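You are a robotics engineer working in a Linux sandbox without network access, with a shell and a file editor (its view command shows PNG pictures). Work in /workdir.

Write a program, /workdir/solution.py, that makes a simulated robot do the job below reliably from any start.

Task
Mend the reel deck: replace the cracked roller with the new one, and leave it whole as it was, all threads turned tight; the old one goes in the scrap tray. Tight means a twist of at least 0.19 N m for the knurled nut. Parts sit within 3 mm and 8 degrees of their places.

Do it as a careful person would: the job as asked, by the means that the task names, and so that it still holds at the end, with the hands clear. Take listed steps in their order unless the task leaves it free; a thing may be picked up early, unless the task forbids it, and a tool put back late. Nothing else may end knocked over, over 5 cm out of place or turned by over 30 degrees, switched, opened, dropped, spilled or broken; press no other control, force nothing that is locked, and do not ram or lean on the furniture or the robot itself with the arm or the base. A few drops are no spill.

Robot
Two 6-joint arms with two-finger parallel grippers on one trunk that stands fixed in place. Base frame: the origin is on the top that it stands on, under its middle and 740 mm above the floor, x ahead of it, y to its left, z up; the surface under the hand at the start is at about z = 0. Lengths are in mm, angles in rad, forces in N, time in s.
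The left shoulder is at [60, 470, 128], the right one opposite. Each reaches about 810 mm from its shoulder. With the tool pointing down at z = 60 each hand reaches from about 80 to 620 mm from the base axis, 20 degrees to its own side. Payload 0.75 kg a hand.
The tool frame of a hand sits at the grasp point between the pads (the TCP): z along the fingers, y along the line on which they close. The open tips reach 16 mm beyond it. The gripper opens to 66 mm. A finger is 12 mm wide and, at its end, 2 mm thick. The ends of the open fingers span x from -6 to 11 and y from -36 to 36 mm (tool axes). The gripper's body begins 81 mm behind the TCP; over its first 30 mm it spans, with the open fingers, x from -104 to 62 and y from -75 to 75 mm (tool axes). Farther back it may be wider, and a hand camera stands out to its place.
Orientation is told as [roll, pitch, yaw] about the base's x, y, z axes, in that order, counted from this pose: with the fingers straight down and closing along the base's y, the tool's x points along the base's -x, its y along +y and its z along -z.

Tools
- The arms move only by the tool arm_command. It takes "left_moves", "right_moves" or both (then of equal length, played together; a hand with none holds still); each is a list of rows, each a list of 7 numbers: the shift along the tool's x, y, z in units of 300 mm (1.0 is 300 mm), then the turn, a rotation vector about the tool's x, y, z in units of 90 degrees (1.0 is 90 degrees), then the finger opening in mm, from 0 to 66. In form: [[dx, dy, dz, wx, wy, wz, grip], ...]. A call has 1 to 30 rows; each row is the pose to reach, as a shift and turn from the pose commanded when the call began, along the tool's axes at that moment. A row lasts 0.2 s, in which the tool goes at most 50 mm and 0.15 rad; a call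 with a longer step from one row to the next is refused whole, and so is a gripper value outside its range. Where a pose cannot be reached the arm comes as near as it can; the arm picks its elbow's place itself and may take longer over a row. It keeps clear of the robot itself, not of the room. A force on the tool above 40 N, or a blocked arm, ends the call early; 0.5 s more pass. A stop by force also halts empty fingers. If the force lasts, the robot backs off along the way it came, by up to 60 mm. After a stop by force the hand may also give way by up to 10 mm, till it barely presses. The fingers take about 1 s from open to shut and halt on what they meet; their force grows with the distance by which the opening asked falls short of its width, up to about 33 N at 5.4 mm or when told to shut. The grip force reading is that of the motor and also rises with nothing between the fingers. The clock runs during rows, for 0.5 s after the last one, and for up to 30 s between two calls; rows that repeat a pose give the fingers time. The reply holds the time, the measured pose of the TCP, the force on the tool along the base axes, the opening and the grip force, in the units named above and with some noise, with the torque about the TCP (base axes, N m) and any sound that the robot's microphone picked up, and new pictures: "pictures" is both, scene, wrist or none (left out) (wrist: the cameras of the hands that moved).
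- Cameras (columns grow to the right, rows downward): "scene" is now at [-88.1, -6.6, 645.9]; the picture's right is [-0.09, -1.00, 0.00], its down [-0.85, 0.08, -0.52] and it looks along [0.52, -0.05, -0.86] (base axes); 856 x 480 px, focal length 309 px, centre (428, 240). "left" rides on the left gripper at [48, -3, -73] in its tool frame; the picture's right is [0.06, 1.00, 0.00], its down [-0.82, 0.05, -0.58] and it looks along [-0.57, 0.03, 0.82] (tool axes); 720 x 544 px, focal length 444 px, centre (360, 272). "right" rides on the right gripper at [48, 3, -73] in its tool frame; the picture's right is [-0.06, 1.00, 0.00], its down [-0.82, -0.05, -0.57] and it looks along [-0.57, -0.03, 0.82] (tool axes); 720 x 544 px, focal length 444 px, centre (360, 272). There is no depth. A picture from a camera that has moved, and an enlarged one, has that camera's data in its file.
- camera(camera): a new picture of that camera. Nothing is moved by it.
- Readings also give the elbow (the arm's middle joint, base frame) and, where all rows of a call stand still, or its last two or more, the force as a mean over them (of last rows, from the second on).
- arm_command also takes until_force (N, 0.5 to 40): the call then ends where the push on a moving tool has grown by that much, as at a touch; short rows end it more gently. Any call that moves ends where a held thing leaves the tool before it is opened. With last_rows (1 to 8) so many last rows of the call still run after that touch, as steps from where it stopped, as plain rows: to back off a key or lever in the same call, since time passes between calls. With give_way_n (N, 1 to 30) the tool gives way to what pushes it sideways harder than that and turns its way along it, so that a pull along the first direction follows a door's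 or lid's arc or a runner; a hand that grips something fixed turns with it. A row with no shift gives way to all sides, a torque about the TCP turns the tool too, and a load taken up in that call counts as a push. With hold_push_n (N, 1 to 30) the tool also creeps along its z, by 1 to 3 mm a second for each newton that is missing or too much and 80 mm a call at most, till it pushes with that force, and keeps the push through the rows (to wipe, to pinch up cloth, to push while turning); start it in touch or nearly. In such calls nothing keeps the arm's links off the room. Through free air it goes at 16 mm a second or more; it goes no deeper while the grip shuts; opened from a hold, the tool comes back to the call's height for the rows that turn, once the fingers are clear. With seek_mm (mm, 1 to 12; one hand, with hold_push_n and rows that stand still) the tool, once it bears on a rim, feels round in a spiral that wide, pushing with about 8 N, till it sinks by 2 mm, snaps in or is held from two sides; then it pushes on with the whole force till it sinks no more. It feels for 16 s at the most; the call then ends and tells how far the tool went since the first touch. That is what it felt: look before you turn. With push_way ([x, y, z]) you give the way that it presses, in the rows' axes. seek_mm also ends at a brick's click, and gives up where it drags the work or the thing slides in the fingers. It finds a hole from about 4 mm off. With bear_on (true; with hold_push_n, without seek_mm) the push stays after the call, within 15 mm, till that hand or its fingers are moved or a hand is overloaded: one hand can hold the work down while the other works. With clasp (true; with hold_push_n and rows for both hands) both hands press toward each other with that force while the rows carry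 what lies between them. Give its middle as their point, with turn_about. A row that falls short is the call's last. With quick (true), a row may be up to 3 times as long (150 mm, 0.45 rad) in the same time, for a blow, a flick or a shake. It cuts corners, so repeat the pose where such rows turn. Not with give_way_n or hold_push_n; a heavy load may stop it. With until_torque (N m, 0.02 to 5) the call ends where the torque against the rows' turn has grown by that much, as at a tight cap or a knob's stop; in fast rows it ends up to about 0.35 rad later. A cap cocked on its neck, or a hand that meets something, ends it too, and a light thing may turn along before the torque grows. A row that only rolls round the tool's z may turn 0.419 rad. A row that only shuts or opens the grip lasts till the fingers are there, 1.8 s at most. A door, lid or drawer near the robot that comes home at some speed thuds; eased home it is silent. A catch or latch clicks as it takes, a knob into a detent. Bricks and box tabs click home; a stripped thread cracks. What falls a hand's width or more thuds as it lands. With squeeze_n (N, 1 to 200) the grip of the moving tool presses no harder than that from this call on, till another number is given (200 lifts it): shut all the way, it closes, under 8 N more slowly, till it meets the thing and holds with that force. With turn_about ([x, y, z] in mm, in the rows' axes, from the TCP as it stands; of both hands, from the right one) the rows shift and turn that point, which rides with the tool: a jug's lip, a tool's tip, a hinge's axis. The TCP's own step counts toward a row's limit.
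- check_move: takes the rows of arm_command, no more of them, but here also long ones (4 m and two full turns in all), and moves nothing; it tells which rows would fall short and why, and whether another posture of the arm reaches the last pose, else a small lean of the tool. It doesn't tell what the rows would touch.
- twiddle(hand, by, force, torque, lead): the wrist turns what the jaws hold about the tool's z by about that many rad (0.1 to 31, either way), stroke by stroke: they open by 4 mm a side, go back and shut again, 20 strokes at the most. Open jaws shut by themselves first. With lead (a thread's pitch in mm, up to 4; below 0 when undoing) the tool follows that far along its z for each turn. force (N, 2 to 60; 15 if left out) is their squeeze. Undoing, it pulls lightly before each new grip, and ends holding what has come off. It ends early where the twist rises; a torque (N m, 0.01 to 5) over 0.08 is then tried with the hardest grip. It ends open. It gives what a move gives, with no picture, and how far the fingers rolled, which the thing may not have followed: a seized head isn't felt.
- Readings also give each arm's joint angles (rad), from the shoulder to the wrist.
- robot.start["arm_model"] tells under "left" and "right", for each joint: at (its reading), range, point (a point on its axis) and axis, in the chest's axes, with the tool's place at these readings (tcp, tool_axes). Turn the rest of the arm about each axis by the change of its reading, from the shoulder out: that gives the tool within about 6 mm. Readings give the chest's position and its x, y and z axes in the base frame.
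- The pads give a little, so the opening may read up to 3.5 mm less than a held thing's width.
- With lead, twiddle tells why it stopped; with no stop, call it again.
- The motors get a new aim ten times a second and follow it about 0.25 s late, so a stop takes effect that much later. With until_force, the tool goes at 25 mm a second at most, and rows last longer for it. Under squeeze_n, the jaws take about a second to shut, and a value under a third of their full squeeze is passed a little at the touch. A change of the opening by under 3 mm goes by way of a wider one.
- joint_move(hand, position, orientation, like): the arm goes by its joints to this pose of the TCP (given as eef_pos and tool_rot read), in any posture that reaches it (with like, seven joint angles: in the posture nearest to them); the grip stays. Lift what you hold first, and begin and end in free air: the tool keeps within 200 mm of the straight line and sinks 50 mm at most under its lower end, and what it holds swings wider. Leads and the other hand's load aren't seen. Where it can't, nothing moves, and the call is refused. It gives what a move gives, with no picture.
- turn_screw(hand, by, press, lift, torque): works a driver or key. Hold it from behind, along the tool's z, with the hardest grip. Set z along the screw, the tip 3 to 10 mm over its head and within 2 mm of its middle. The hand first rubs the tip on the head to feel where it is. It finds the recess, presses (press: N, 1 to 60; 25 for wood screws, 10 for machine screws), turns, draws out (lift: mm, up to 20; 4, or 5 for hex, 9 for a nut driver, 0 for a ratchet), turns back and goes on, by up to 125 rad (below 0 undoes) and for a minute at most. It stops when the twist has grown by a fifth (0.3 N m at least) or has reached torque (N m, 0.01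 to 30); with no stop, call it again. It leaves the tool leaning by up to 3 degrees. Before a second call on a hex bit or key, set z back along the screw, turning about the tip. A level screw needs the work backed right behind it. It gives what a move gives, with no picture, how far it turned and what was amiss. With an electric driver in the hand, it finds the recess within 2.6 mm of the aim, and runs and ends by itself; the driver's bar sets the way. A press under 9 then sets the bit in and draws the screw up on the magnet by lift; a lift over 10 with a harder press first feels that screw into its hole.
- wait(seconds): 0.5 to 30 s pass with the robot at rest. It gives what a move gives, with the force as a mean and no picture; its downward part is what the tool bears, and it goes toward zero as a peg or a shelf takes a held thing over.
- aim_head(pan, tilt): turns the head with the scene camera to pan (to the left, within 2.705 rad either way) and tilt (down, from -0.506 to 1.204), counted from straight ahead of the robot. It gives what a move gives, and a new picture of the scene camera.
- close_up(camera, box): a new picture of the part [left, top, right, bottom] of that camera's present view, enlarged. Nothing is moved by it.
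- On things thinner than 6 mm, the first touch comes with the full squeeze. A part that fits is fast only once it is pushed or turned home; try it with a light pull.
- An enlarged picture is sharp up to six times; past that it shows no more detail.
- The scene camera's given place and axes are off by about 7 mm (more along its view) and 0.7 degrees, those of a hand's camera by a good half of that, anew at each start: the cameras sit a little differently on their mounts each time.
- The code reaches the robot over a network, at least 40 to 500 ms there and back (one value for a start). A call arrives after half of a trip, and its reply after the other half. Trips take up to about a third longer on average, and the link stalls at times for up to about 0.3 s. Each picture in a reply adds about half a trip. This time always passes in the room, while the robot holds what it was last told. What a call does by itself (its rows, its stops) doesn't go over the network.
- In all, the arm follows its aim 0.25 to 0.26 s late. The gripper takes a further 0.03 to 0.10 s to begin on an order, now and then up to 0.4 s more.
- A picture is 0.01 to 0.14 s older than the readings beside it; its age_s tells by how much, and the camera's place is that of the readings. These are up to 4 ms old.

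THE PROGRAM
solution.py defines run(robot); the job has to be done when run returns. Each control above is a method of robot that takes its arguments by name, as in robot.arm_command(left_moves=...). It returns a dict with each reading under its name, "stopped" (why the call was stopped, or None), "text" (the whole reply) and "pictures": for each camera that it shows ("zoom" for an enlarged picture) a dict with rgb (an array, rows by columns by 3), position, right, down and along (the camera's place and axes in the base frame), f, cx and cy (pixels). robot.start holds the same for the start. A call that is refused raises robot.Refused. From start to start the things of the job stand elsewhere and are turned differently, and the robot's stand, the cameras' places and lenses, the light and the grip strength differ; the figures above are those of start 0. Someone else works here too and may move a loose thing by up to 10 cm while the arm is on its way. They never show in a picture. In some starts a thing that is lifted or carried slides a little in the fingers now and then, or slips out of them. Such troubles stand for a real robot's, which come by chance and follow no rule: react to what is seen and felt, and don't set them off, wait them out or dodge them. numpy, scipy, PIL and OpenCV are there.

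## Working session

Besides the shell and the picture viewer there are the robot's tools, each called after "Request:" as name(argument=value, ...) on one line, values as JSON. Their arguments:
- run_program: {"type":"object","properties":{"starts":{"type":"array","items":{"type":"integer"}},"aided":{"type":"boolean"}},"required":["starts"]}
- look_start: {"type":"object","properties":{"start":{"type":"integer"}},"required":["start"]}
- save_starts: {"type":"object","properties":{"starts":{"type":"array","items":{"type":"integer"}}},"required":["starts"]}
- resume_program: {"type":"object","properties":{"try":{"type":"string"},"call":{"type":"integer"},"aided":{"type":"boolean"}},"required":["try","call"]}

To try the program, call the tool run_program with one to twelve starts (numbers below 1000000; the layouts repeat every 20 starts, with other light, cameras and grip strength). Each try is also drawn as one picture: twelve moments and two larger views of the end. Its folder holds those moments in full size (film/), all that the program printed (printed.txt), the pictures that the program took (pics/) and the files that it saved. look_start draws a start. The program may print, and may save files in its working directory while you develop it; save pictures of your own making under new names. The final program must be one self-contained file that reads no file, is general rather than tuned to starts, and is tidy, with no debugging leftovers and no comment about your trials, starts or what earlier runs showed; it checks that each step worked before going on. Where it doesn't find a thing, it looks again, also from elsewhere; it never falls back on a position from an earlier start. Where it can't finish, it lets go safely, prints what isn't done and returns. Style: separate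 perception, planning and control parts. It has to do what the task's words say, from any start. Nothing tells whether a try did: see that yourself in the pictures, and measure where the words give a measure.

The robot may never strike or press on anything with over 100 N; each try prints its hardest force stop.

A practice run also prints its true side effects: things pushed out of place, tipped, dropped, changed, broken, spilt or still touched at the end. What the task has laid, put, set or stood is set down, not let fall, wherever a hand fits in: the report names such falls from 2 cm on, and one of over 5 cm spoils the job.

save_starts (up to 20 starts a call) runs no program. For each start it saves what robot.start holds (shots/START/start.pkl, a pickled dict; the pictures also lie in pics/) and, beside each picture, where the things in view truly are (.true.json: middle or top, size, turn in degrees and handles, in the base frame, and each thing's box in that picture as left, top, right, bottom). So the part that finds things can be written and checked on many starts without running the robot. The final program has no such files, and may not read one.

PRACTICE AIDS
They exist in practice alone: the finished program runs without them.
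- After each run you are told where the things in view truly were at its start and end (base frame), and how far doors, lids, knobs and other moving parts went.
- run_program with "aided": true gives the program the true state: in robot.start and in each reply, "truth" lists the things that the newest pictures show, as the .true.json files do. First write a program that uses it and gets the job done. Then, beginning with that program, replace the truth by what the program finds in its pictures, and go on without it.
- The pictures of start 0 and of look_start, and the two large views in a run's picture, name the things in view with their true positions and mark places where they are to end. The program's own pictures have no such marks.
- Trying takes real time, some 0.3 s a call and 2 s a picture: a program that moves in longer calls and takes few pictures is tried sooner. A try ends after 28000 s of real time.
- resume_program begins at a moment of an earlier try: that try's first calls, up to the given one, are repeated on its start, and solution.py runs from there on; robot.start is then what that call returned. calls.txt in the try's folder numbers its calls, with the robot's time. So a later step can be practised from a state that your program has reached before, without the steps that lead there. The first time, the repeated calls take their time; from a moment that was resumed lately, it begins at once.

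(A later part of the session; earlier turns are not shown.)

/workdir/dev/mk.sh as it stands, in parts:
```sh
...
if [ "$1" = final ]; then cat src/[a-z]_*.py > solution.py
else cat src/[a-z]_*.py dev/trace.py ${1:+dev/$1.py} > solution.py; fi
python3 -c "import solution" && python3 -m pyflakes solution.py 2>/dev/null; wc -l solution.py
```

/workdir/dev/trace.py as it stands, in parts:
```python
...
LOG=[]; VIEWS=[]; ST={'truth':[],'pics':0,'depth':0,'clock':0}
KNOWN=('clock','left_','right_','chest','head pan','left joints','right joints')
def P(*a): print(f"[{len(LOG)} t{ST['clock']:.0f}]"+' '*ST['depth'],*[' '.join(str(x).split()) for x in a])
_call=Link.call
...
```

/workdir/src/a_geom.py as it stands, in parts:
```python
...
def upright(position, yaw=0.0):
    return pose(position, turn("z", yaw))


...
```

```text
the cracked roller is not where it was seen; trying again
[213 t351] take left cracked roller
[213 t351]  pick left cracked roller
the cracked roller is not where it was seen; trying again
[213 t351] take left cracked roller
[213 t351]  pick left cracked roller
Stopped: the cracked roller is not where it was seen. Not done: put the cracked roller in the scrap tray, fit the new roller, fit the cover, fit and tighten the right nut, fit and tighten the left nut, bring the hands clear.

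start 4: the program ran to its end; ended at 1159 s after 758 calls; force stops 0; side effects: none; picture: runs/013_start4/film.png
truly, at the start (base frame, mm): new roller middle [381.0, -307.0, 20.0], turned -8.0 degrees; head cover middle [328.0, 20.0, 94.0], turned -90.0 degrees; knurled nut middle [328.0, 95.0, 104.0], turned -90.0 degrees; knurled nut middle [328.0, -55.0, 104.0], turned -90.0 degrees; scrap tray inside top [326.0, 343.0, 4.0], turned -120.0 degrees; portable reel deck middle [370.0, 20.0, 52.0], turned -90.0 degrees; spares board middle [376.0, -325.0, 6.0], turned -90.0 degrees; scrap tray middle [326.0, 343.0, 15.0], turned -120.0 degrees; reel deck leaflet middle [656.0, -53.0, 133.0], turned -88.0 degrees
truly, at the end (base frame, mm): new roller middle [328.0, -5.0, 75.0], turned -4.0 degrees; head cover middle [328.0, 19.0, 93.0], turned -90.0 degrees; knurled nut middle [328.0, 95.0, 104.0], turned 97.0 degrees; knurled nut middle [328.0, -55.0, 104.0], turned 70.0 degrees; cracked roller middle [332.0, 347.0, 13.0], turned -125.0 degrees; scrap tray inside top [327.0, 342.0, 4.0], turned -120.0 degrees; scrap tray middle [327.0, 342.0, 15.0], turned -120.0 degrees; spares board middle [376.0, -325.0, 6.0], turned -90.0 degrees; film viewer plug middle [197.0, -635.0, 215.0], turned 90.0 degrees; film viewer cord middle [214.0, -702.0, 134.0]; film viewer take-up reel middle [312.0, -729.0, 260.0], turned to 0.0 degrees (shut 0.0, open 360.0); portable reel deck middle [370.0, 20.0, 52.0], turned -90.0 degrees
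truly, parts that move: film viewer take-up reel turns from 0 (shut) to 360 (open) degrees: 0 at the start, 0 to 0 on the way, 0 at the end
0)]
[675 t1032] stroke -> True wrist 2.60 Mz 0.09 w 25.1 tcp [ 0.82 0.9 28.86] [([328.0, 95.0, 108.0], -49.0)]
[678 t1035]  look pic108 tcp [-42.11 75.18 130.81] Fz -3.1 deck 133/148 d[ 0.17 -0.31 0.14] 0.08deg
[678 t1035] sight -> True 68/78 left nut at [-42.06 75.88 95.57] tilt 0.4 | T [328.0, 95.0, 108.0] err [-0.1 0.8 -0.9] yaw -49.0 tilt 0
[687 t1052] stroke -> True wrist 2.59 Mz 0.09 w 24.8 tcp [-1.11 0.28 25.51] [([328.0, 95.0, 107.0], 15.0)]
[693 t1064] stroke -> True wrist 2.60 Mz 0.05 w 25.1 tcp [ 1.29 0.18 29.61] [([328.0, 95.0, 106.0], 81.0)]
[700 t1078] stroke -> True wrist 2.60 Mz 0.06 w 25.1 tcp [ 1.99 -1.22 28.11] [([328.0, 95.0, 106.0], 145.0)]
[709 t1094] stroke -> True wrist 2.59 Mz 0.04 w 25.1 tcp [ 0.59 0.68 23.31] [([328.0, 95.0, 105.0], -152.0)]
[717 t1108]  >> arm_command stopped in row 6 (left hand): the torque grew by the amount asked; the commanded pose is now the measured one
[718 t1109] stroke -> False wrist -0.76 Mz -0.1 w 25.1 tcp [-0.21 0.98 24.91] [([328.0, 95.0, 104.0], 116.0)]
[724 t1115]  look pic109 tcp [-41.88 75.38 125.8 ] Fz 4.8 deck 133/147 d[-0.37 -0. -0.21] 0.06deg
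[724 t1115] sight -> True 68/78 left nut at [-42.13 75.9 92.15] tilt 0.5 | T [328.0, 95.0, 104.0] err [-0.1 0.8 -0.3] yaw 116.0 tilt 0
[724 t1115] tighten left
[728 t1120]  twist -> 0.04 w 39.1 wrist 2.2 [116.0, 70.0]
[729 t1121]  twist -> 0.02 w 39.1 wrist 6.2 [116.0, 70.0]
[730 t1123]  twist -> 0.04 w 39.1 wrist 9.1 [116.0, 70.0]
[731 t1124]  twist -> 0.01 w 39.1 wrist 13.0 [116.0, 70.0]
[733 t1126]  twist -> 0.16 w 24.6 wrist 15.9 [113.0, 70.0]
[734 t1127]  twist -> 0.17 w 24.6 wrist 19.0 [110.0, 70.0]
[735 t1128]  twist -> 0.26 w 24.6 wrist 22.4 [106.0, 70.0]
[736 t1130]  twist -> 0.26 w 24.6 wrist 25.6 [103.0, 70.0]
[737 t1131]  twist -> 0.38 w 24.6 wrist 28.8 [100.0, 70.0]
[738 t1132]  twist -> 0.4 w 24.6 wrist 32.0 [99.0, 70.0]
[745 t1140]  twist -> 0.04 w 38.6 wrist 4.2 [99.0, 70.0]
[746 t1142]  twist -> 0.0 w 38.6 wrist 7.7 [99.0, 70.0]
[747 t1143]  twist -> 0.05 w 38.6 wrist 10.9 [99.0, 70.0]
[748 t1144]  twist -> 0.03 w 38.6 wrist 14.4 [99.0, 70.0]
[750 t1146]  twist -> 0.32 w 24.8 wrist 16.8 [99.0, 70.0]
[751 t1148]  twist -> 0.26 w 24.6 wrist 20.2 [98.0, 70.0]
[752 t1149]  twist -> 0.26 w 24.8 wrist 23.9 [98.0, 70.0]
[753 t1150]  twist -> 0.31 w 24.6 wrist 27.4 [98.0, 70.0]
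[754 t1151]  twist -> 0.3 w 24.6 wrist 30.4 [97.0, 70.0]
[756 t1154] snapshot 9
Done: fit and tighten the left nut.
[758 t1159] snapshot 10
Done: bring the hands clear.

start 5: the program ran to its end; ended at 225 s after 114 calls; force stops 0; side effects: none; picture: runs/013_start5/film.png
truly, at the start (base frame, mm): new roller middle [227.0, -334.0, 20.0], turned -54.0 degrees; head cover middle [278.0, 20.0, 94.0], turned -90.0 degrees; knurled nut middle [278.0, 95.0, 104.0], turned -90.0 degrees; knurled nut middle [278.0, -55.0, 104.0], turned -90.0 degrees; scrap tray inside top [349.0, 305.0, 4.0], turned -85.0 degrees; portable reel deck middle [320.0, 20.0, 52.0], turned -90.0 degrees; scrap tray middle [349.0, 305.0, 15.0], turned -85.0 degrees; spares board middle [296.0, -310.0, 6.0], turned -95.0 degrees; reel deck leaflet middle [600.0, 144.0, 133.0], turned -86.0 degrees
truly, at the end (base frame, mm): new roller middle [227.0, -334.0, 20.0], turned -54.0 degrees; head cover middle [278.0, 20.0, 94.0], turned -90.0 degrees; knurled nut middle [278.0, 95.0, 110.0], turned 117.0 degrees; knurled nut middle [278.0, -55.0, 104.0], turned -90.0 degrees; scrap tray inside top [349.0, 305.0, 4.0], turned -85.0 degrees; portable reel deck middle [320.0, 20.0, 52.0], turned -90.0 degrees; spares board middle [296.0, -310.0, 6.0], turned -95.0 degrees; scrap tray middle [349.0, 305.0, 15.0], turned -85.0 degrees; reel deck leaflet middle [600.0, 144.0, 133.0], turned -86.0 degrees; film viewer cord middle [164.0, -702.0, 134.0]
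] stroke -> True wrist -2.59 Mz -0.04 w 25.1 tcp [-0.42 0.11 31.82] [([278.0, 95.0, 110.0], -179.0)]
[73 t141] stroke -> True wrist -2.59 Mz -0.07 w 25.3 tcp [-0.13 -0.5 30.02] [([278.0, 95.0, 110.0], 118.0)]
[78 t147]  look pic7 tcp [-41.72 75.37 131.52] Fz 2.1 deck 139/151 d[ 0. 0.17 -0.2 ] 0.12deg
[78 t147] sight -> True 64/78 left nut at [-41.74 75.16 100.22] tilt 0.5 | T [278.0, 95.0, 110.0] err [0.2 0.1 1.7] yaw 118.0 tilt 0
[78 t147] pick left left nut
[80 t149]   look pic8 tcp [-40.96 74.7 181.71] Fz -6.5 deck 155/162 d[0.77 0.13 0.69] 0.13deg
[80 t149]  sight -> True 73/78 left nut at [-41.51 75.39 100.72] tilt 1.7 | T [278.0, 95.0, 110.0] err [0.2 0.3 2.2] yaw 118.0 tilt 0
[82 t152]   look pic9 tcp [-42.62 75.83 152.35] Fz 3.7 deck 144/153 d[-0.47 -0.18 -0.45] 0.12deg
[82 t152]  sight -> True 74/78 left nut at [-41.62 75.43 101.22] tilt 2.1 | T [278.0, 95.0, 110.0] err [-0. 0.4 2.7] yaw 118.0 tilt 0
[85 t157]  pull -> True Fz -8.2
the left nut slipped out of the fingers; trying again
[87 t161] take left left nut
[87 t161]  search left nut
[91 t166]   candidates -> [array([291., 115., 63.])]
[94 t174]    look pic12 tcp [-14.19 83.31 142.67] Fz 5.7 deck 97/107 d[ 0.37 0.1 -1.28] 0.37deg
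[94 t174]   sight -> False 15/78 25/63 (2.3s) left nut at [-13.82 83.71 62.6 ] tilt 0.0 | T [278.0, 95.0, 110.0] err [ 28.2 8.7 -35.9] yaw 117.0 tilt 0
[99 t185]   candidates -> [array([290., 115., 63.])]
[103 t196]    look pic15 tcp [-14.65 84.02 144.54] Fz 5.1 deck 97/104 d[-0.06 0. 1.06] 0.31deg
[103 t196]   sight -> False 17/78 34/83 (2.3s) left nut at [-14.32 83.5 62.6 ] tilt 0.0 | T [278.0, 95.0, 110.0] err [ 27.7 8.5 -35.9] yaw 117.0 tilt 0
[109 t209]   candidates -> [array([291., 115., 63.])]
[113 t221]    look pic18 tcp [-12.99 82.98 142.96] Fz 5.4 deck 123/131 d[-0.03 0.08 -0.28] 0.13deg
[113 t221]   sight -> True 15/78 49/83 (1.9s) left nut at [-16.37 63.97 58.34] tilt 98.7 | T [278.0, 95.0, 110.0] err [ 25.6 0.3 -53.4] yaw 117.0 tilt 0
neither hand can get at the left nut; trying again
[114 t225] take left left nut
neither hand can get at the left nut; trying again
[114 t225] take left left nut
neither hand can get at the left nut; trying again
[114 t225] take left left nut
Stopped: neither hand can get at the left nut. Not done: take off the left nut, take off the right nut, take off the cover, put the cracked roller in the scrap tray, fit the new roller, fit the cover, fit and tighten the right nut, fit and tighten the left nut, bring the hands clear.

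start 6: the program ran to its end; ended at 913 s after 639 calls; force stops 0; side effects: none; picture: runs/013_start6/film.png
truly, at the start (base frame, mm): new roller middle [214.0, -251.0, 20.0], turned -140.0 degrees; head cover middle [278.0, 20.0, 94.0], turned -90.0 degrees; knurled nut middle [278.0, 95.0, 104.0], turned -90.0 degrees; knurled nut middle [278.0, -55.0, 104.0], turned -90.0 degrees; scrap tray inside top [415.0, 337.0, 4.0], turned -84.0 degrees; portable reel deck middle [320.0, 20.0, 52.0], turned -90.0 degrees; reel deck leaflet middle [595.0, -11.0, 133.0], turned -89.0 degrees; spares board middle [316.0, -291.0, 6.0], turned -86.0 degrees; scrap tray middle [415.0, 337.0, 15.0], turned -84.0 degrees
truly, at the end (base frame, mm): head cover middle [279.0, 19.0, 93.0], turned -90.0 degrees; knurled nut middle [278.0, 95.0, 104.0], turned 96.0 degrees; knurled nut middle [278.0, -55.0, 104.0], turned 78.0 degrees; cracked roller middle [419.0, 340.0, 13.0], turned -126.0 degrees; scrap tray inside top [417.0, 336.0, 4.0], turned -84.0 degrees; spares board middle [316.0, -291.0, 6.0], turned -86.0 degrees; scrap tray middle [417.0, 336.0, 15.0], turned -84.0 degrees; film viewer plug middle [147.0, -635.0, 215.0], turned 90.0 degrees; film viewer cord middle [164.0, -702.0, 134.0]; film viewer take-up reel middle [262.0, -729.0, 260.0], turned to 0.0 degrees (shut 0.0, open 360.0); portable reel deck middle [320.0, 20.0, 52.0], turned -90.0 degrees
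truly, parts that move: film viewer take-up reel turns from 0 (shut) to 360 (open) degrees: 0 at the start, 0 to 0 on the way, 0 at the end
53 t790] stroke -> True wrist 2.61 Mz 0.06 w 25.0 tcp [ 0.12 1.23 28.6 ] [([278.0, 95.0, 109.0], -115.0)]
[559 t802] stroke -> True wrist 2.60 Mz 0.02 w 25.0 tcp [ 1. -1.08 27. ] [([278.0, 95.0, 108.0], -55.0)]
[563 t806]  look pic88 tcp [-42.4 74.86 130.01] Fz -2.8 deck 125/151 d[-0.21 0.13 0.21] 0.12deg
[563 t806] sight -> True 63/78 left nut at [-42.4 76.09 96.69] tilt 0.5 | T [278.0, 95.0, 108.0] err [-0.5 1. 0.2] yaw -55.0 tilt 0
[571 t819] stroke -> True wrist 2.60 Mz 0.03 w 25.0 tcp [-0. -0.24 28.61] [([278.0, 95.0, 107.0], 7.0)]
[580 t834] stroke -> True wrist 2.60 Mz 0.05 w 25.0 tcp [ 1. -0.15 27.91] [([278.0, 95.0, 106.0], 72.0)]
[588 t848] stroke -> True wrist 2.60 Mz 0.05 w 25.0 tcp [ 0.7 0.16 23.61] [([278.0, 95.0, 106.0], 139.0)]
[594 t860] stroke -> True wrist 2.60 Mz 0.08 w 25.0 tcp [-0.19 0.66 24.91] [([278.0, 95.0, 105.0], -159.0)]
[599 t869]  >> arm_command stopped in row 6 (left hand): the torque grew by the amount asked; the commanded pose is now the measured one
[600 t870] stroke -> False wrist -0.67 Mz -0.17 w 25.0 tcp [ 0.01 0.66 24.71] [([278.0, 95.0, 104.0], 111.0)]
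[607 t876]  look pic89 tcp [-41.73 74.78 127.59] Fz -6.2 deck 131/150 d[ 0.37 0.02 -0.02] 0.04deg
[607 t876] sight -> True 63/78 left nut at [-42.18 76.03 93.15] tilt 1.0 | T [278.0, 95.0, 104.0] err [-0.3 0.9 0.6] yaw 111.0 tilt 0
[607 t876] tighten left
[612 t882]  twist -> 0.06 w 39.0 wrist 3.1 [111.0, 78.0]
[613 t883]  twist -> 0.05 w 39.0 wrist 6.8 [111.0, 78.0]
[614 t884]  twist -> 0.08 w 39.0 wrist 10.2 [111.0, 78.0]
[615 t885]  twist -> 0.01 w 39.0 wrist 13.9 [111.0, 78.0]
[617 t887]  twist -> 0.19 w 24.8 wrist 16.4 [108.0, 78.0]
[618 t888]  twist -> 0.19 w 24.8 wrist 20.0 [105.0, 78.0]
[619 t889]  twist -> 0.3 w 24.8 wrist 23.0 [102.0, 78.0]
[620 t890]  twist -> 0.34 w 24.8 wrist 26.0 [99.0, 78.0]
[621 t891]  twist -> 0.44 w 24.8 wrist 29.2 [98.0, 78.0]
[626 t896]  twist -> 0.05 w 38.8 wrist 4.2 [98.0, 78.0]
[627 t898]  twist -> 0.01 w 38.8 wrist 7.6 [98.0, 78.0]
[628 t898]  twist -> 0.02 w 38.8 wrist 11.3 [98.0, 78.0]
[629 t900]  twist -> 0.0 w 38.8 wrist 14.8 [98.0, 78.0]
[631 t902]  twist -> 0.23 w 24.5 wrist 17.2 [97.0, 78.0]
[632 t903]  twist -> 0.22 w 24.8 wrist 20.5 [97.0, 78.0]
[633 t904]  twist -> 0.22 w 24.8 wrist 24.2 [97.0, 78.0]
[634 t905]  twist -> 0.3 w 24.8 wrist 27.2 [97.0, 78.0]
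[635 t906]  twist -> 0.4 w 24.8 wrist 30.5 [96.0, 78.0]
[637 t909] snapshot 9
Done: fit and tighten the left nut.
[639 t913] snapshot 10
Done: bring the hands clear.

start 7: the program ran to its end; ended at 853 s after 576 calls; force stops 0; side effects: none; picture: runs/013_start7/film.png
truly, at the start (base frame, mm): new roller middle [282.0, -271.0, 20.0], turned 141.0 degrees; head cover middle [328.0, -30.0, 94.0], turned -90.0 degrees; knurled nut middle [328.0, 45.0, 104.0], turned -90.0 degrees; knurled nut middle [328.0, -105.0, 104.0], turned -90.0 degrees; scrap tray inside top [332.0, 245.0, 4.0], turned -76.0 degrees; portable reel deck middle [370.0, -30.0, 52.0], turned -90.0 degrees; scrap tray middle [332.0, 245.0, 15.0], turned -76.0 degrees; spares board middle [369.0, -362.0, 6.0], turned -87.0 degrees; reel deck leaflet middle [672.0, 60.0, 133.0], turned -93.0 degrees
truly, at the end (base frame, mm): new roller middle [328.0, -55.0, 75.0], turned 145.0 degrees; head cover middle [328.0, -30.0, 93.0], turned -90.0 degrees; knurled nut middle [328.0, 45.0, 104.0], turned 61.0 degrees; knurled nut middle [328.0, -105.0, 104.0], turned 93.0 degrees; cracked roller middle [339.0, 252.0, 13.0], turned -10.0 degrees; scrap tray inside top [335.0, 246.0, 4.0], turned -76.0 degrees; spares board middle [369.0, -362.0, 6.0], turned -87.0 degrees; scrap tray middle [335.0, 246.0, 15.0], turned -76.0 degrees; film viewer plug middle [197.0, -685.0, 215.0], turned 90.0 degrees; portable reel deck middle [370.0, -30.0, 52.0], turned -90.0 degrees; film viewer cord middle [214.0, -752.0, 134.0]; film viewer take-up reel middle [312.0, -779.0, 260.0], turned to 0.0 degrees (shut 0.0, open 360.0)
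truly, parts that move: film viewer take-up reel turns from 0 (shut) to 360 (open) degrees: 0 at the start, 0 to 0 on the way, 0 at the end
 t742] stroke -> True wrist 2.60 Mz 0.08 w 24.9 tcp [-0.88 0.58 24.89] [([328.0, 45.0, 109.0], -110.0)]
[510 t754] stroke -> True wrist 2.60 Mz 0.0 w 25.2 tcp [ 0.72 0.38 29.49] [([328.0, 45.0, 108.0], -46.0)]
[514 t758]  look pic91 tcp [-41.86 74.67 130.56] Fz -8.3 deck 133/149 d[ 0.12 -0.31 0.37] 0.08deg
[514 t758] sight -> True 60/78 left nut at [-42.66 75.08 97.67] tilt 0.4 | T [328.0, 45.0, 108.0] err [-0.7 0. 1.2] yaw -46.0 tilt 0
[520 t771] stroke -> True wrist 2.60 Mz 0.02 w 24.9 tcp [-0.26 -0.23 32.46] [([328.0, 45.0, 107.0], 17.0)]
[525 t782] stroke -> True wrist 2.60 Mz 0.05 w 25.2 tcp [-0.16 0.17 27.16] [([328.0, 45.0, 106.0], 81.0)]
[531 t794] stroke -> True wrist 2.60 Mz 0.08 w 24.9 tcp [-1.66 0.47 21.76] [([328.0, 45.0, 106.0], 145.0)]
[536 t804] stroke -> True wrist 2.60 Mz 0.06 w 25.2 tcp [ 1.85 -0.62 28.76] [([328.0, 45.0, 105.0], -149.0)]
[540 t813]  >> arm_command stopped in row 9 (left hand): the torque grew by the amount asked; the commanded pose is now the measured one
[541 t814] stroke -> False wrist 0.04 Mz -0.13 w 25.2 tcp [ 0.04 0.77 22.66] [([328.0, 45.0, 104.0], 75.0)]
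[545 t817]  look pic92 tcp [-42.29 74.79 127.75] Fz -6.0 deck 135/149 d[-0.43 0.12 0.7 ] 0.09deg
[545 t817] sight -> True 61/78 left nut at [-42.63 75.25 94.1 ] tilt 0.5 | T [328.0, 45.0, 104.0] err [-0.7 0.2 1.6] yaw 75.0 tilt 0
[545 t817] tighten left
[549 t821]  twist -> 0.01 w 38.9 wrist 2.9 [75.0, 93.0]
[550 t822]  twist -> 0.03 w 38.9 wrist 6.2 [75.0, 93.0]
[551 t824]  twist -> 0.05 w 38.9 wrist 9.9 [75.0, 93.0]
[552 t824]  twist -> 0.03 w 38.9 wrist 13.1 [75.0, 93.0]
[554 t826]  twist -> 0.22 w 24.9 wrist 16.4 [72.0, 93.0]
[555 t828]  twist -> 0.24 w 24.9 wrist 19.3 [70.0, 93.0]
[556 t829]  twist -> 0.33 w 24.9 wrist 22.7 [67.0, 93.0]
[557 t830]  twist -> 0.31 w 24.9 wrist 25.8 [65.0, 93.0]
[558 t831]  twist -> 0.35 w 24.9 wrist 29.1 [63.0, 93.0]
[563 t836]  twist -> 0.06 w 38.9 wrist 3.5 [63.0, 93.0]
[564 t837]  twist -> 0.03 w 38.9 wrist 7.0 [63.0, 93.0]
[565 t838]  twist -> 0.02 w 38.9 wrist 10.4 [63.0, 93.0]
[566 t839]  twist -> 0.04 w 38.9 wrist 13.8 [63.0, 93.0]
[568 t841]  twist -> 0.33 w 24.6 wrist 16.2 [63.0, 93.0]
[569 t842]  twist -> 0.36 w 24.6 wrist 19.4 [62.0, 93.0]
[570 t843]  twist -> 0.37 w 24.6 wrist 22.9 [62.0, 93.0]
[571 t845]  twist -> 0.37 w 24.6 wrist 26.3 [61.0, 93.0]
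[572 t846]  twist -> 0.32 w 24.9 wrist 30.1 [61.0, 93.0]
[574 t848] snapshot 9
Done: fit and tighten the left nut.
[576 t853] snapshot 10
Done: bring the hands clear.

start 8: the program ran to its end; ended at 176 s after 100 calls; force stops 0; side effects: none; picture: runs/013_start8/film.png
truly, at the start (base frame, mm): new roller middle [297.0, -315.0, 20.0], turned -28.0 degrees; head cover middle [278.0, -80.0, 94.0], turned -90.0 degrees; knurled nut middle [278.0, -5.0, 104.0], turned -90.0 degrees; knurled nut middle [278.0, -155.0, 104.0], turned -90.0 degrees; scrap tray inside top [359.0, 234.0, 4.0], turned -95.0 degrees; portable reel deck middle [320.0, -80.0, 52.0], turned -90.0 degrees; scrap tray middle [359.0, 234.0, 15.0], turned -95.0 degrees; spares board middle [296.0, -394.0, 6.0], turned -97.0 degrees; reel deck leaflet middle [620.0, -66.0, 133.0], turned -85.0 degrees
truly, at the end (base frame, mm): new roller middle [297.0, -315.0, 20.0], turned -28.0 degrees; head cover middle [278.0, -80.0, 94.0], turned -90.0 degrees; knurled nut middle [278.0, -5.0, 110.0], turned 118.0 degrees; knurled nut middle [278.0, -155.0, 104.0], turned -90.0 degrees; scrap tray inside top [359.0, 234.0, 4.0], turned -95.0 degrees; portable reel deck middle [320.0, -80.0, 52.0], turned -90.0 degrees; spares board middle [296.0, -394.0, 6.0], turned -97.0 degrees; scrap tray middle [359.0, 234.0, 15.0], turned -95.0 degrees; reel deck leaflet middle [620.0, -66.0, 133.0], turned -85.0 degrees
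5.2 tcp [-0.68 0.09 19.9 ] [([278.0, -5.0, 105.0], -153.0)]
[38 t60] stroke -> True wrist -2.59 Mz -0.07 w 25.2 tcp [ 0.1 -0.53 29.6 ] [([278.0, -5.0, 106.0], 144.0)]
[47 t76] stroke -> True wrist -2.60 Mz -0.05 w 24.7 tcp [-0.8 -0.61 27.8 ] [([278.0, -5.0, 107.0], 80.0)]
[52 t86] stroke -> True wrist -2.59 Mz -0.05 w 25.2 tcp [ 0.43 0.56 28.4 ] [([278.0, -5.0, 108.0], 17.0)]
[61 t102] stroke -> True wrist -2.60 Mz -0.1 w 25.0 tcp [ 0.4 -0.74 28.1 ] [([278.0, -5.0, 109.0], -48.0)]
[68 t115] stroke -> True wrist -2.59 Mz -0.09 w 25.2 tcp [ 0.32 0.37 29.4 ] [([278.0, -5.0, 109.0], -112.0)]
[73 t126] stroke -> True wrist -2.60 Mz -0.08 w 25.0 tcp [-0.3 -0.92 31. ] [([278.0, -5.0, 110.0], -175.0)]
[79 t138] stroke -> True wrist -2.60 Mz -0.02 w 24.7 tcp [-0.09 -0.33 29.8 ] [([278.0, -5.0, 110.0], 122.0)]
[82 t142]  look pic7 tcp [-42.24 74.96 133.02] Fz -4.8 deck 136/151 d[0.15 0.08 0.12] 0.16deg
[82 t142] sight -> True 62/77 left nut at [-42.18 75.81 100.52] tilt 0.8 | T [278.0, -5.0, 110.0] err [-0.1 0.7 2. ] yaw 122.0 tilt 0
[82 t142] pick left left nut
[84 t144]   look pic8 tcp [-42.19 75.16 180.01] Fz -8.3 deck 146/156 d[-0.16 -0.79 0.09] 0.32deg
[84 t144]  sight -> True 69/77 left nut at [-41.95 75.84 101.41] tilt 1.4 | T [278.0, -5.0, 110.0] err [-0.2 0.8 2.9] yaw 122.0 tilt 0
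[86 t146]   look pic9 tcp [-43.14 75.65 155.14] Fz 3.4 deck 139/149 d[0.13 0.56 0.03] 0.22deg
[86 t146]  sight -> True 69/78 left nut at [-41.84 75.84 101.41] tilt 2.1 | T [278.0, -5.0, 110.0] err [-0.2 0.8 2.9] yaw 122.0 tilt 0
[89 t151]  pull -> True Fz -6.5
the left nut slipped out of the fingers; trying again
[91 t155] take left left nut
[91 t155]  search left nut
[95 t160]   candidates -> [array([302., 14., 63.])]
[99 t171]    look pic12 tcp [-14.69 77.04 140.55] Fz 3.8 deck 102/112 d[ 0.02 0.51 -0.79] 0.25deg
[99 t171]   sight -> True 14/78 46/83 (2.5s) left nut at [-17.65 67.5 64.84] tilt 93.7 | T [278.0, -5.0, 110.0] err [ 24.4 4. -45.9] yaw 118.0 tilt 0
neither hand can get at the left nut; trying again
[100 t176] take left left nut
neither hand can get at the left nut; trying again
[100 t176] take left left nut
neither hand can get at the left nut; trying again
[100 t176] take left left nut
Stopped: neither hand can get at the left nut. Not done: take off the left nut, take off the right nut, take off the cover, put the cracked roller in the scrap tray, fit the new roller, fit the cover, fit and tighten the right nut, fit and tighten the left nut, bring the hands clear.

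start 9: the program ran to its end; ended at 728 s after 416 calls; force stops 0; side effects: none; picture: runs/013_start9/film.png
truly, at the start (base frame, mm): new roller middle [336.0, -370.0, 20.0], turned 135.0 degrees; head cover middle [328.0, -30.0, 94.0], turned -90.0 degrees; knurled nut middle [328.0, 45.0, 104.0], turned -90.0 degrees; knurled nut middle [328.0, -105.0, 104.0], turned -90.0 degrees; scrap tray inside top [357.0, 312.0, 4.0], turned -58.0 degrees; portable reel deck middle [370.0, -30.0, 52.0], turned -90.0 degrees; reel deck leaflet middle [619.0, 92.0, 133.0], turned -87.0 degrees; spares board middle [340.0, -363.0, 6.0], turned -78.0 degrees; scrap tray middle [357.0, 312.0, 15.0], turned -58.0 degrees
truly, at the end (base frame, mm): new roller middle [328.0, -55.0, 75.0], turned 139.0 degrees; head cover middle [327.0, -31.0, 94.0], turned -90.0 degrees; knurled nut middle [122.0, 233.0, 12.0], turned 118.0 degrees; knurled nut middle [328.0, -105.0, 105.0], turned 46.0 degrees; cracked roller middle [363.0, 316.0, 13.0], turned 0.0 degrees; scrap tray inside top [358.0, 312.0, 4.0], turned -58.0 degrees; portable reel deck middle [370.0, -30.0, 52.0], turned -90.0 degrees; scrap tray middle [358.0, 312.0, 15.0], turned -58.0 degrees; spares board middle [340.0, -363.0, 6.0], turned -78.0 degrees; reel deck leaflet middle [619.0, 92.0, 133.0], turned -87.0 degrees
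248.74 -214.97 43.76] Fz 6.3
[379 t675]   sight -> True 65/77 right nut at [-246.13 -214.61 -8.81] tilt 0.7 | T [124.0, -245.0, 12.0] err [-0.3 0.4 -9.3] yaw 50.0 tilt 180
[382 t680]   pull -> True Fz -9.8
[384 t682]   look pic77 tcp [-245.04 -217.07 47.36] Fz -10.3 held 33/54 [-0.7 -0.34 25.96] [0.2 0.6] w24.8 right nut at [-243.69 -216.89 21.42] tilt 1.8 | T [127.0, -247.0, 42.0] err [-1. 0.2 -9.1] yaw 50.0 tilt 179
[384 t682] insert right right nut
[390 t693]  look pic78 tcp [-42.25 -75.75 167.41] Fz 0.3 deck 100/106 d[0.67 0.2 0.25] 0.65deg held 36/55 [-0.36 -0.32 25.79] [-0.3 0.5] w24.8 right nut at [-41.97 -76.03 141.62] tilt 1.2 | T [328.0, -107.0, 161.0] err [ 0.1 1.2 -7.9] yaw 48.0 tilt 180
[393 t697]  look pic79 tcp [-42.58 -75.92 142.8 ] Fz 1.1 deck 94/105 d[-0.13 -0.57 0.18] 0.29deg held 31/55 [-0.22 -0.39 25.82] [-0.7 0.6] w24.8 right nut at [-42.41 -75.63 116.97] tilt 0.8 | T [327.0, -107.0, 136.0] err [ 0.7 1.3 -7.5] yaw 48.0 tilt 179
[399 t704]  look pic80 tcp [-41.85 -76.33 132.27] Fz -2.1 deck 86/98 d[0.43 0.09 0.48] 0.26deg held 34/55 [-0.37 -0.53 25.87] [-0.4 1. ] w24.8 right nut at [-41.19 -76.12 106.4 ] tilt 0.3 | T [328.0, -107.0, 125.0] err [ 0.7 0.9 -7.1] yaw 48.0 tilt 179
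[405 t712]  look pic81 tcp [-41.87 -74.58 135.52] Fz -6.7 deck 91/102 d[-0.12 -0.14 -0.05] 0.12deg held 34/55 [-0.11 -0.45 25.73] [-0.8 0.8] w24.8 right nut at [-41.61 -74.33 109.79] tilt 0.4 | T [328.0, -105.0, 128.0] err [ 0.5 0.7 -6.7] yaw 48.0 tilt 179
[412 t722]  look pic82 tcp [-42.38 -76.44 122.04] Fz 4.5 deck 86/98 d[-0.11 -0.07 -0.48] 0.12deg held 31/55 [-0.33 -0.6 25.76] [-0.4 1.1] w24.8 right nut at [-41.8 -76.33 96.28] tilt 0.3 | T [327.0, -107.0, 115.0] err [ 1.2 0.7 -7.2] yaw 49.0 tilt 179
[413 t724]  let_go right
[416 t728]   look pic83 tcp [-43.23 -76.28 163.07] Fz -8.4 deck 149/159 d[0.55 0.07 0.53] 0.37deg
[416 t728]  sight -> True 62/77 right nut at [-41.36 -74.31 85.37] tilt 1.1 | T [328.0, -105.0, 105.0] err [ 0.5 0.6 -8.1] yaw 46.0 tilt 180
[416 t728] take right right nut
neither hand can get at the right nut; trying again
[416 t728] take right right nut
neither hand can get at the right nut; trying again
[416 t728] take right right nut
neither hand can get at the right nut; trying again
[416 t728] take right right nut
neither hand can get at the right nut; trying again
[416 t728] take right right nut
Stopped: neither hand can get at the right nut. Not done: fit and tighten the right nut, fit and tighten the left nut, bring the hands clear.

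start 10: the program ran to its end; ended at 829 s after 593 calls; force stops 0; side effects: none; picture: runs/013_start10/film.png
truly, at the start (base frame, mm): new roller middle [277.0, -258.0, 20.0], turned 142.0 degrees; head cover middle [278.0, 20.0, 94.0], turned -90.0 degrees; knurled nut middle [278.0, 95.0, 104.0], turned -90.0 degrees; knurled nut middle [278.0, -55.0, 104.0], turned -90.0 degrees; scrap tray inside top [428.0, 337.0, 4.0], turned -97.0 degrees; portable reel deck middle [320.0, 20.0, 52.0], turned -90.0 degrees; spares board middle [330.0, -288.0, 6.0], turned -91.0 degrees; reel deck leaflet middle [609.0, -5.0, 133.0], turned -87.0 degrees; scrap tray middle [428.0, 337.0, 15.0], turned -97.0 degrees
truly, at the end (base frame, mm): head cover middle [278.0, 21.0, 93.0], turned -90.0 degrees; knurled nut middle [278.0, 95.0, 104.0], turned 97.0 degrees; knurled nut middle [278.0, -55.0, 104.0], turned 46.0 degrees; cracked roller middle [431.0, 347.0, 13.0], turned -126.0 degrees; scrap tray inside top [428.0, 337.0, 4.0], turned -97.0 degrees; spares board middle [330.0, -288.0, 6.0], turned -91.0 degrees; scrap tray middle [428.0, 337.0, 15.0], turned -97.0 degrees; film viewer cord middle [164.0, -702.0, 134.0]; portable reel deck middle [320.0, 20.0, 52.0], turned -90.0 degrees
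rist 2.60 Mz 0.0 w 24.9 tcp [ 0.08 -1.12 29.57] [([278.0, 95.0, 109.0], -111.0)]
[518 t723] stroke -> True wrist 2.60 Mz 0.08 w 25.2 tcp [ 0.59 -0.93 27.77] [([278.0, 95.0, 108.0], -46.0)]
[524 t729]  look pic87 tcp [-41.62 74.27 129.94] Fz 0.7 deck 131/148 d[-0.01 -0.1 -0.03] 0.11deg
[524 t729] sight -> True 70/79 left nut at [-42.32 74.44 96.15] tilt 0.5 | T [278.0, 95.0, 108.0] err [-0.3 -0.7 -0.3] yaw -46.0 tilt 0
[533 t743] stroke -> True wrist 2.59 Mz 0.07 w 25.0 tcp [-1.71 -0.21 27.54] [([278.0, 95.0, 107.0], 17.0)]
[542 t759] stroke -> True wrist 2.60 Mz -0.02 w 25.2 tcp [ 0.47 -1.93 26.44] [([278.0, 95.0, 106.0], 80.0)]
[549 t773] stroke -> True wrist 2.60 Mz 0.07 w 24.9 tcp [-0.02 -1.12 25.44] [([278.0, 95.0, 106.0], 144.0)]
[554 t783] stroke -> True wrist 2.61 Mz 0.05 w 25.1 tcp [ 0.3 1.07 25.34] [([278.0, 95.0, 105.0], -151.0)]
[558 t792]  >> arm_command stopped in row 6 (left hand): the torque grew by the amount asked; the commanded pose is now the measured one
[559 t793] stroke -> False wrist -0.47 Mz -0.15 w 25.1 tcp [-0.32 -1.12 24.94] [([278.0, 95.0, 104.0], 104.0)]
[563 t796]  look pic88 tcp [-41.91 74.84 127.23] Fz -7.2 deck 134/150 d[-0.09 0.06 -0.01] 0.06deg
[563 t796] sight -> True 69/79 left nut at [-42.19 74.38 92.34] tilt 0.5 | T [278.0, 95.0, 104.0] err [-0.2 -0.7 -0.2] yaw 104.0 tilt 0
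[563 t796] tighten left
[567 t800]  twist -> -0.03 w 39.0 wrist 3.1 [104.0, 46.0]
[568 t801]  twist -> 0.03 w 39.0 wrist 6.5 [104.0, 46.0]
[569 t802]  twist -> 0.09 w 39.0 wrist 9.5 [104.0, 46.0]
[570 t803]  twist -> -0.01 w 39.0 wrist 13.3 [104.0, 46.0]
[572 t805]  twist -> 0.33 w 24.7 wrist 16.0 [104.0, 46.0]
[573 t806]  twist -> 0.37 w 24.7 wrist 19.1 [102.0, 46.0]
[574 t807]  twist -> 0.32 w 24.8 wrist 22.7 [100.0, 46.0]
[575 t808]  twist -> 0.31 w 24.7 wrist 25.7 [99.0, 46.0]
[576 t809]  twist -> 0.37 w 24.7 wrist 29.3 [98.0, 46.0]
[580 t813]  twist -> -0.01 w 38.7 wrist 4.3 [98.0, 46.0]
[581 t814]  twist -> 0.02 w 38.7 wrist 7.7 [98.0, 46.0]
[582 t815]  twist -> 0.01 w 38.7 wrist 11.2 [98.0, 46.0]
[583 t816]  twist -> -0.01 w 38.7 wrist 14.5 [98.0, 46.0]
[585 t818]  twist -> 0.23 w 24.5 wrist 17.5 [98.0, 46.0]
[586 t819]  twist -> 0.19 w 24.8 wrist 20.7 [98.0, 46.0]
[587 t820]  twist -> 0.38 w 24.8 wrist 23.7 [98.0, 46.0]
[588 t821]  twist -> 0.38 w 24.7 wrist 27.1 [97.0, 46.0]
[589 t822]  twist -> 0.41 w 24.7 wrist 30.2 [97.0, 46.0]
[591 t825] snapshot 9
Done: fit and tighten the left nut.
[593 t829] snapshot 10
Done: bring the hands clear.

start 11: the program ran to its end; ended at 947 s after 614 calls; force stops 0; side effects: none; picture: runs/013_start11/film.png
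truly, at the start (base frame, mm): new roller middle [330.0, -298.0, 20.0], turned -54.0 degrees; head cover middle [278.0, -80.0, 94.0], turned -90.0 degrees; knurled nut middle [278.0, -5.0, 104.0], turned -90.0 degrees; knurled nut middle [278.0, -155.0, 104.0], turned -90.0 degrees; scrap tray inside top [321.0, 226.0, 4.0], turned -91.0 degrees; portable reel deck middle [320.0, -80.0, 52.0], turned -90.0 degrees; spares board middle [306.0, -389.0, 6.0], turned -90.0 degrees; scrap tray middle [321.0, 226.0, 15.0], turned -91.0 degrees; reel deck leaflet middle [611.0, -83.0, 133.0], turned -92.0 degrees; patch lead middle [550.0, 708.0, 3.0]; return box leaflet middle [369.0, 850.0, 133.0], turned -90.0 degrees; patch lead middle [655.0, 707.0, 3.0]; red tape gun middle [109.0, 724.0, 29.0], turned 10.0 degrees
truly, at the end (base frame, mm): head cover middle [277.0, -80.0, 93.0], turned -90.0 degrees; knurled nut middle [278.0, -5.0, 104.0], turned 97.0 degrees; knurled nut middle [278.0, -155.0, 104.0], turned 93.0 degrees; cracked roller middle [326.0, 226.0, 13.0], turned 33.0 degrees; scrap tray inside top [323.0, 224.0, 4.0], turned -91.0 degrees; spares board middle [306.0, -389.0, 6.0], turned -90.0 degrees; scrap tray middle [323.0, 224.0, 15.0], turned -91.0 degrees; portable reel deck middle [320.0, -80.0, 52.0], turned -90.0 degrees; reel deck leaflet middle [611.0, -83.0, 133.0], turned -92.0 degrees
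ke -> True wrist 2.60 Mz 0.02 w 25.2 tcp [-0.24 1.68 31.47] [([278.0, -5.0, 109.0], -112.0)]
[535 t826] stroke -> True wrist 2.60 Mz 0.03 w 25.2 tcp [-0.24 0.98 24.67] [([278.0, -5.0, 108.0], -49.0)]
[542 t834]  look pic93 tcp [-43.52 74.49 128.64] Fz 0.6 deck 133/156 d[-0.18 -0.09 -0.13] 0.09deg
[542 t834] sight -> True 66/78 left nut at [-42.02 75.44 98.45] tilt 0.6 | T [278.0, -5.0, 108.0] err [0.1 0.4 1.9] yaw -49.0 tilt 0
[550 t848] stroke -> True wrist 2.60 Mz 0.04 w 24.8 tcp [ 1.08 -0.81 28.14] [([278.0, -5.0, 107.0], 13.0)]
[555 t859] stroke -> True wrist 2.60 Mz 0.05 w 25.2 tcp [-0.32 1.19 29.34] [([278.0, -5.0, 106.0], 78.0)]
[561 t872] stroke -> True wrist 2.60 Mz 0.11 w 24.8 tcp [ 0.08 0.29 27.24] [([278.0, -5.0, 106.0], 141.0)]
[570 t889] stroke -> True wrist 2.60 Mz 0.05 w 25.2 tcp [ 1.68 -0.81 26.04] [([278.0, -5.0, 105.0], -155.0)]
[575 t899]  >> arm_command stopped in row 6 (left hand): the torque grew by the amount asked; the commanded pose is now the measured one
[576 t900] stroke -> False wrist -0.71 Mz -0.17 w 25.2 tcp [-0.02 0.29 25.74] [([278.0, -5.0, 104.0], 107.0)]
[582 t905]  look pic94 tcp [-42.03 75.1 128.67] Fz 0.2 deck 132/150 d[-0.11 0.01 0.23] 0.08deg
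[582 t905] sight -> True 66/78 left nut at [-42.23 75.59 95.3 ] tilt 0.9 | T [278.0, -5.0, 104.0] err [-0.1 0.5 2.8] yaw 107.0 tilt 0
[582 t905] tighten left
[585 t909]  twist -> 0.03 w 38.8 wrist 3.0 [107.0, 93.0]
[586 t911]  twist -> 0.03 w 38.8 wrist 6.8 [107.0, 93.0]
[587 t912]  twist -> 0.04 w 38.8 wrist 10.0 [107.0, 93.0]
[588 t913]  twist -> 0.02 w 38.8 wrist 13.6 [107.0, 93.0]
[590 t915]  twist -> 0.26 w 24.8 wrist 16.2 [105.0, 93.0]
[591 t916]  twist -> 0.26 w 24.8 wrist 19.1 [102.0, 93.0]
[592 t918]  twist -> 0.28 w 24.8 wrist 22.8 [101.0, 93.0]
[593 t919]  twist -> 0.38 w 24.8 wrist 26.2 [100.0, 93.0]
[594 t920]  twist -> 0.39 w 24.8 wrist 29.5 [99.0, 93.0]
[601 t928]  twist -> 0.02 w 38.8 wrist 3.6 [99.0, 93.0]
[602 t929]  twist -> 0.01 w 38.8 wrist 6.8 [99.0, 93.0]
[603 t930]  twist -> 0.04 w 38.8 wrist 10.3 [99.0, 93.0]
[604 t931]  twist -> 0.03 w 38.8 wrist 13.9 [99.0, 93.0]
[606 t934]  twist -> 0.35 w 24.8 wrist 15.9 [99.0, 93.0]
[607 t935]  twist -> 0.36 w 24.5 wrist 19.5 [98.0, 93.0]
[608 t936]  twist -> 0.29 w 24.5 wrist 23.0 [98.0, 93.0]
[609 t937]  twist -> 0.26 w 24.8 wrist 26.5 [98.0, 93.0]
[610 t938]  twist -> 0.27 w 24.8 wrist 29.9 [97.0, 93.0]
[612 t941] snapshot 9
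Done: fit and tighten the left nut.
[614 t947] snapshot 10
Done: bring the hands clear.

start 12: the program ran to its end; ended at 940 s after 593 calls; force stops 0; side effects: none; picture: runs/013_start12/film.png
truly, at the start (base frame, mm): new roller middle [349.0, -302.0, 20.0], turned -104.0 degrees; head cover middle [278.0, 20.0, 94.0], turned -90.0 degrees; knurled nut middle [278.0, 95.0, 104.0], turned -90.0 degrees; knurled nut middle [278.0, -55.0, 104.0], turned -90.0 degrees; scrap tray inside top [320.0, 351.0, 4.0], turned -101.0 degrees; portable reel deck middle [320.0, 20.0, 52.0], turned -90.0 degrees; scrap tray middle [320.0, 351.0, 15.0], turned -101.0 degrees; reel deck leaflet middle [571.0, 89.0, 133.0], turned -94.0 degrees; spares board middle [317.0, -325.0, 6.0], turned -97.0 degrees
truly, at the end (base frame, mm): head cover middle [278.0, 19.0, 93.0], turned -90.0 degrees; knurled nut middle [278.0, 95.0, 104.0], turned 95.0 degrees; knurled nut middle [278.0, -55.0, 104.0], turned 98.0 degrees; cracked roller middle [327.0, 361.0, 13.0], turned -126.0 degrees; scrap tray inside top [322.0, 350.0, 4.0], turned -101.0 degrees; scrap tray middle [322.0, 350.0, 15.0], turned -101.0 degrees; spares board middle [317.0, -325.0, 6.0], turned -97.0 degrees; portable reel deck middle [320.0, 20.0, 52.0], turned -90.0 degrees; film viewer cord middle [164.0, -702.0, 134.0]; reel deck leaflet middle [571.0, 89.0, 133.0], turned -94.0 degrees
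54 0.35 29.32] [([278.0, 95.0, 109.0], -115.0)]
[518 t822] stroke -> True wrist 2.60 Mz 0.02 w 24.9 tcp [ 1.84 0.15 30.92] [([278.0, 95.0, 108.0], -49.0)]
[522 t826]  look pic88 tcp [-41.7 74.89 130.74] Fz -6.1 deck 132/150 d[ 0.26 -0.36 0.32] 0.14deg
[522 t826] sight -> True 67/78 left nut at [-42.42 75.99 96.87] tilt 0.3 | T [278.0, 95.0, 108.0] err [-0.4 0.9 0.4] yaw -49.0 tilt 0
[527 t837] stroke -> True wrist 2.60 Mz 0.02 w 25.1 tcp [ 0. 0.59 26.04] [([278.0, 95.0, 107.0], 16.0)]
[532 t848] stroke -> True wrist 2.60 Mz 0.04 w 25.3 tcp [ 0. 0.59 26.24] [([278.0, 95.0, 106.0], 80.0)]
[537 t862] stroke -> True wrist 2.60 Mz 0.02 w 25.1 tcp [ 0.3 0.39 25.24] [([278.0, 95.0, 106.0], 143.0)]
[546 t879] stroke -> True wrist 2.60 Mz 0.1 w 24.9 tcp [ 0.1 0.39 23.44] [([278.0, 95.0, 105.0], -154.0)]
[551 t888]  >> arm_command stopped in row 6 (left hand): the torque grew by the amount asked; the commanded pose is now the measured one
[552 t890] stroke -> False wrist -0.70 Mz -0.12 w 25.1 tcp [-1.1 0.88 25.44] [([278.0, 95.0, 104.0], 113.0)]
[560 t897]  look pic89 tcp [-42.33 75.8 126.22] Fz 1.1 deck 129/147 d[-0.23 0.21 -0.23] 0.05deg
[560 t897] sight -> True 62/78 left nut at [-42.38 76. 93.45] tilt 0.3 | T [278.0, 95.0, 104.0] err [-0.4 1. 1. ] yaw 113.0 tilt 0
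[560 t897] tighten left
[565 t904]  twist -> 0.02 w 38.9 wrist 3.4 [113.0, 98.0]
[566 t905]  twist -> 0.01 w 38.9 wrist 6.6 [113.0, 98.0]
[567 t906]  twist -> 0.04 w 38.9 wrist 10.2 [113.0, 98.0]
[568 t907]  twist -> 0.01 w 38.9 wrist 13.2 [113.0, 98.0]
[570 t910]  twist -> 0.15 w 24.6 wrist 16.1 [110.0, 98.0]
[571 t911]  twist -> 0.12 w 24.6 wrist 19.5 [107.0, 98.0]
[572 t912]  twist -> 0.26 w 24.6 wrist 22.8 [103.0, 98.0]
[573 t913]  twist -> 0.29 w 24.6 wrist 26.2 [100.0, 98.0]
[574 t914]  twist -> 0.38 w 24.6 wrist 29.5 [98.0, 98.0]
[575 t915]  twist -> 0.34 w 24.4 wrist 33.0 [96.0, 98.0]
[580 t922]  twist -> 0.02 w 39.4 wrist 4.9 [96.0, 98.0]
[581 t923]  twist -> 0.04 w 39.4 wrist 8.1 [96.0, 98.0]
[582 t924]  twist -> 0.02 w 39.4 wrist 11.9 [96.0, 98.0]
[583 t925]  twist -> 0.01 w 39.4 wrist 15.3 [96.0, 98.0]
[585 t928]  twist -> 0.22 w 24.6 wrist 17.5 [96.0, 98.0]
[586 t929]  twist -> 0.24 w 24.4 wrist 20.8 [96.0, 98.0]
[587 t930]  twist -> 0.26 w 24.9 wrist 24.5 [96.0, 98.0]
[588 t931]  twist -> 0.27 w 24.9 wrist 27.6 [95.0, 98.0]
[589 t932]  twist -> 0.33 w 24.6 wrist 31.2 [95.0, 98.0]
[591 t935] snapshot 9
Done: fit and tighten the left nut.
[593 t940] snapshot 10
Done: bring the hands clear.
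```

```bash
cd /workdir
python3 - <<'E'
p='dev/trace.py'; s=open(p).read()
s=s.replace("""def P(*a): print(f"[{len(LOG)} t{ST['clock']:.0f}]"+' '*ST['depth'],*[' '.join(str(x).split()) for x in a])""",
"""import builtins
def P(*a):
    with open('trace.txt','a') as f: builtins.print(f"[{len(LOG)} t{ST['clock']:.0f}]"+' '*ST['depth'],*[' '.join(str(x).split()) for x in a],file=f)
def print(*a,**k):
    P('##',*a)
    if not str(a[0]).startswith('Done'): builtins.print(len(LOG),*a,**k)""")
open(p,'w').write(s)
E
for s in 1 2 3 4 5 6 7 8 9 10 11 12; do echo "== $s"; grep -B1 "trying" runs/013_start$s/printed.txt | grep -v "^--" | awk '/trying/{print p" :: "$0} {p=$1}' | cut -c1-120 | uniq -f1 -c; grep ">>" runs/013_start$s/printed.txt | grep -v "torque grew" | cut -c1-200; done
```

```text
== 1
      4 [231 :: the cracked roller is not where it was seen; trying again
== 2
== 3
      1 [173 :: the right nut slipped out of the fingers; trying again
      1 [185 :: the right hand cannot get at the right nut; trying again
      4 [211 :: the cracked roller is not where it was seen; trying again
[173 t287]   >> arm_command stopped in row 10 (right hand): the held thing left the tool; the commanded pose is now the measured one
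== 4
      3 [263 :: the left hand does not get to its place; trying again
== 5
      1 [85 :: the left nut slipped out of the fingers; trying again
      3 [113 :: neither hand can get at the left nut; trying again
== 6
== 7
== 8
      1 [89 :: the left nut slipped out of the fingers; trying again
      3 [99 :: neither hand can get at the left nut; trying again
== 9
      1 [181 :: the right nut slipped out of the fingers; trying again
      4 [416 :: neither hand can get at the right nut; trying again
[181 t337]   >> arm_command heard: thud
[181 t337]   >> arm_command stopped in row 11 (right hand): the held thing left the tool; the commanded pose is now the measured one
== 10
== 11
== 12
```

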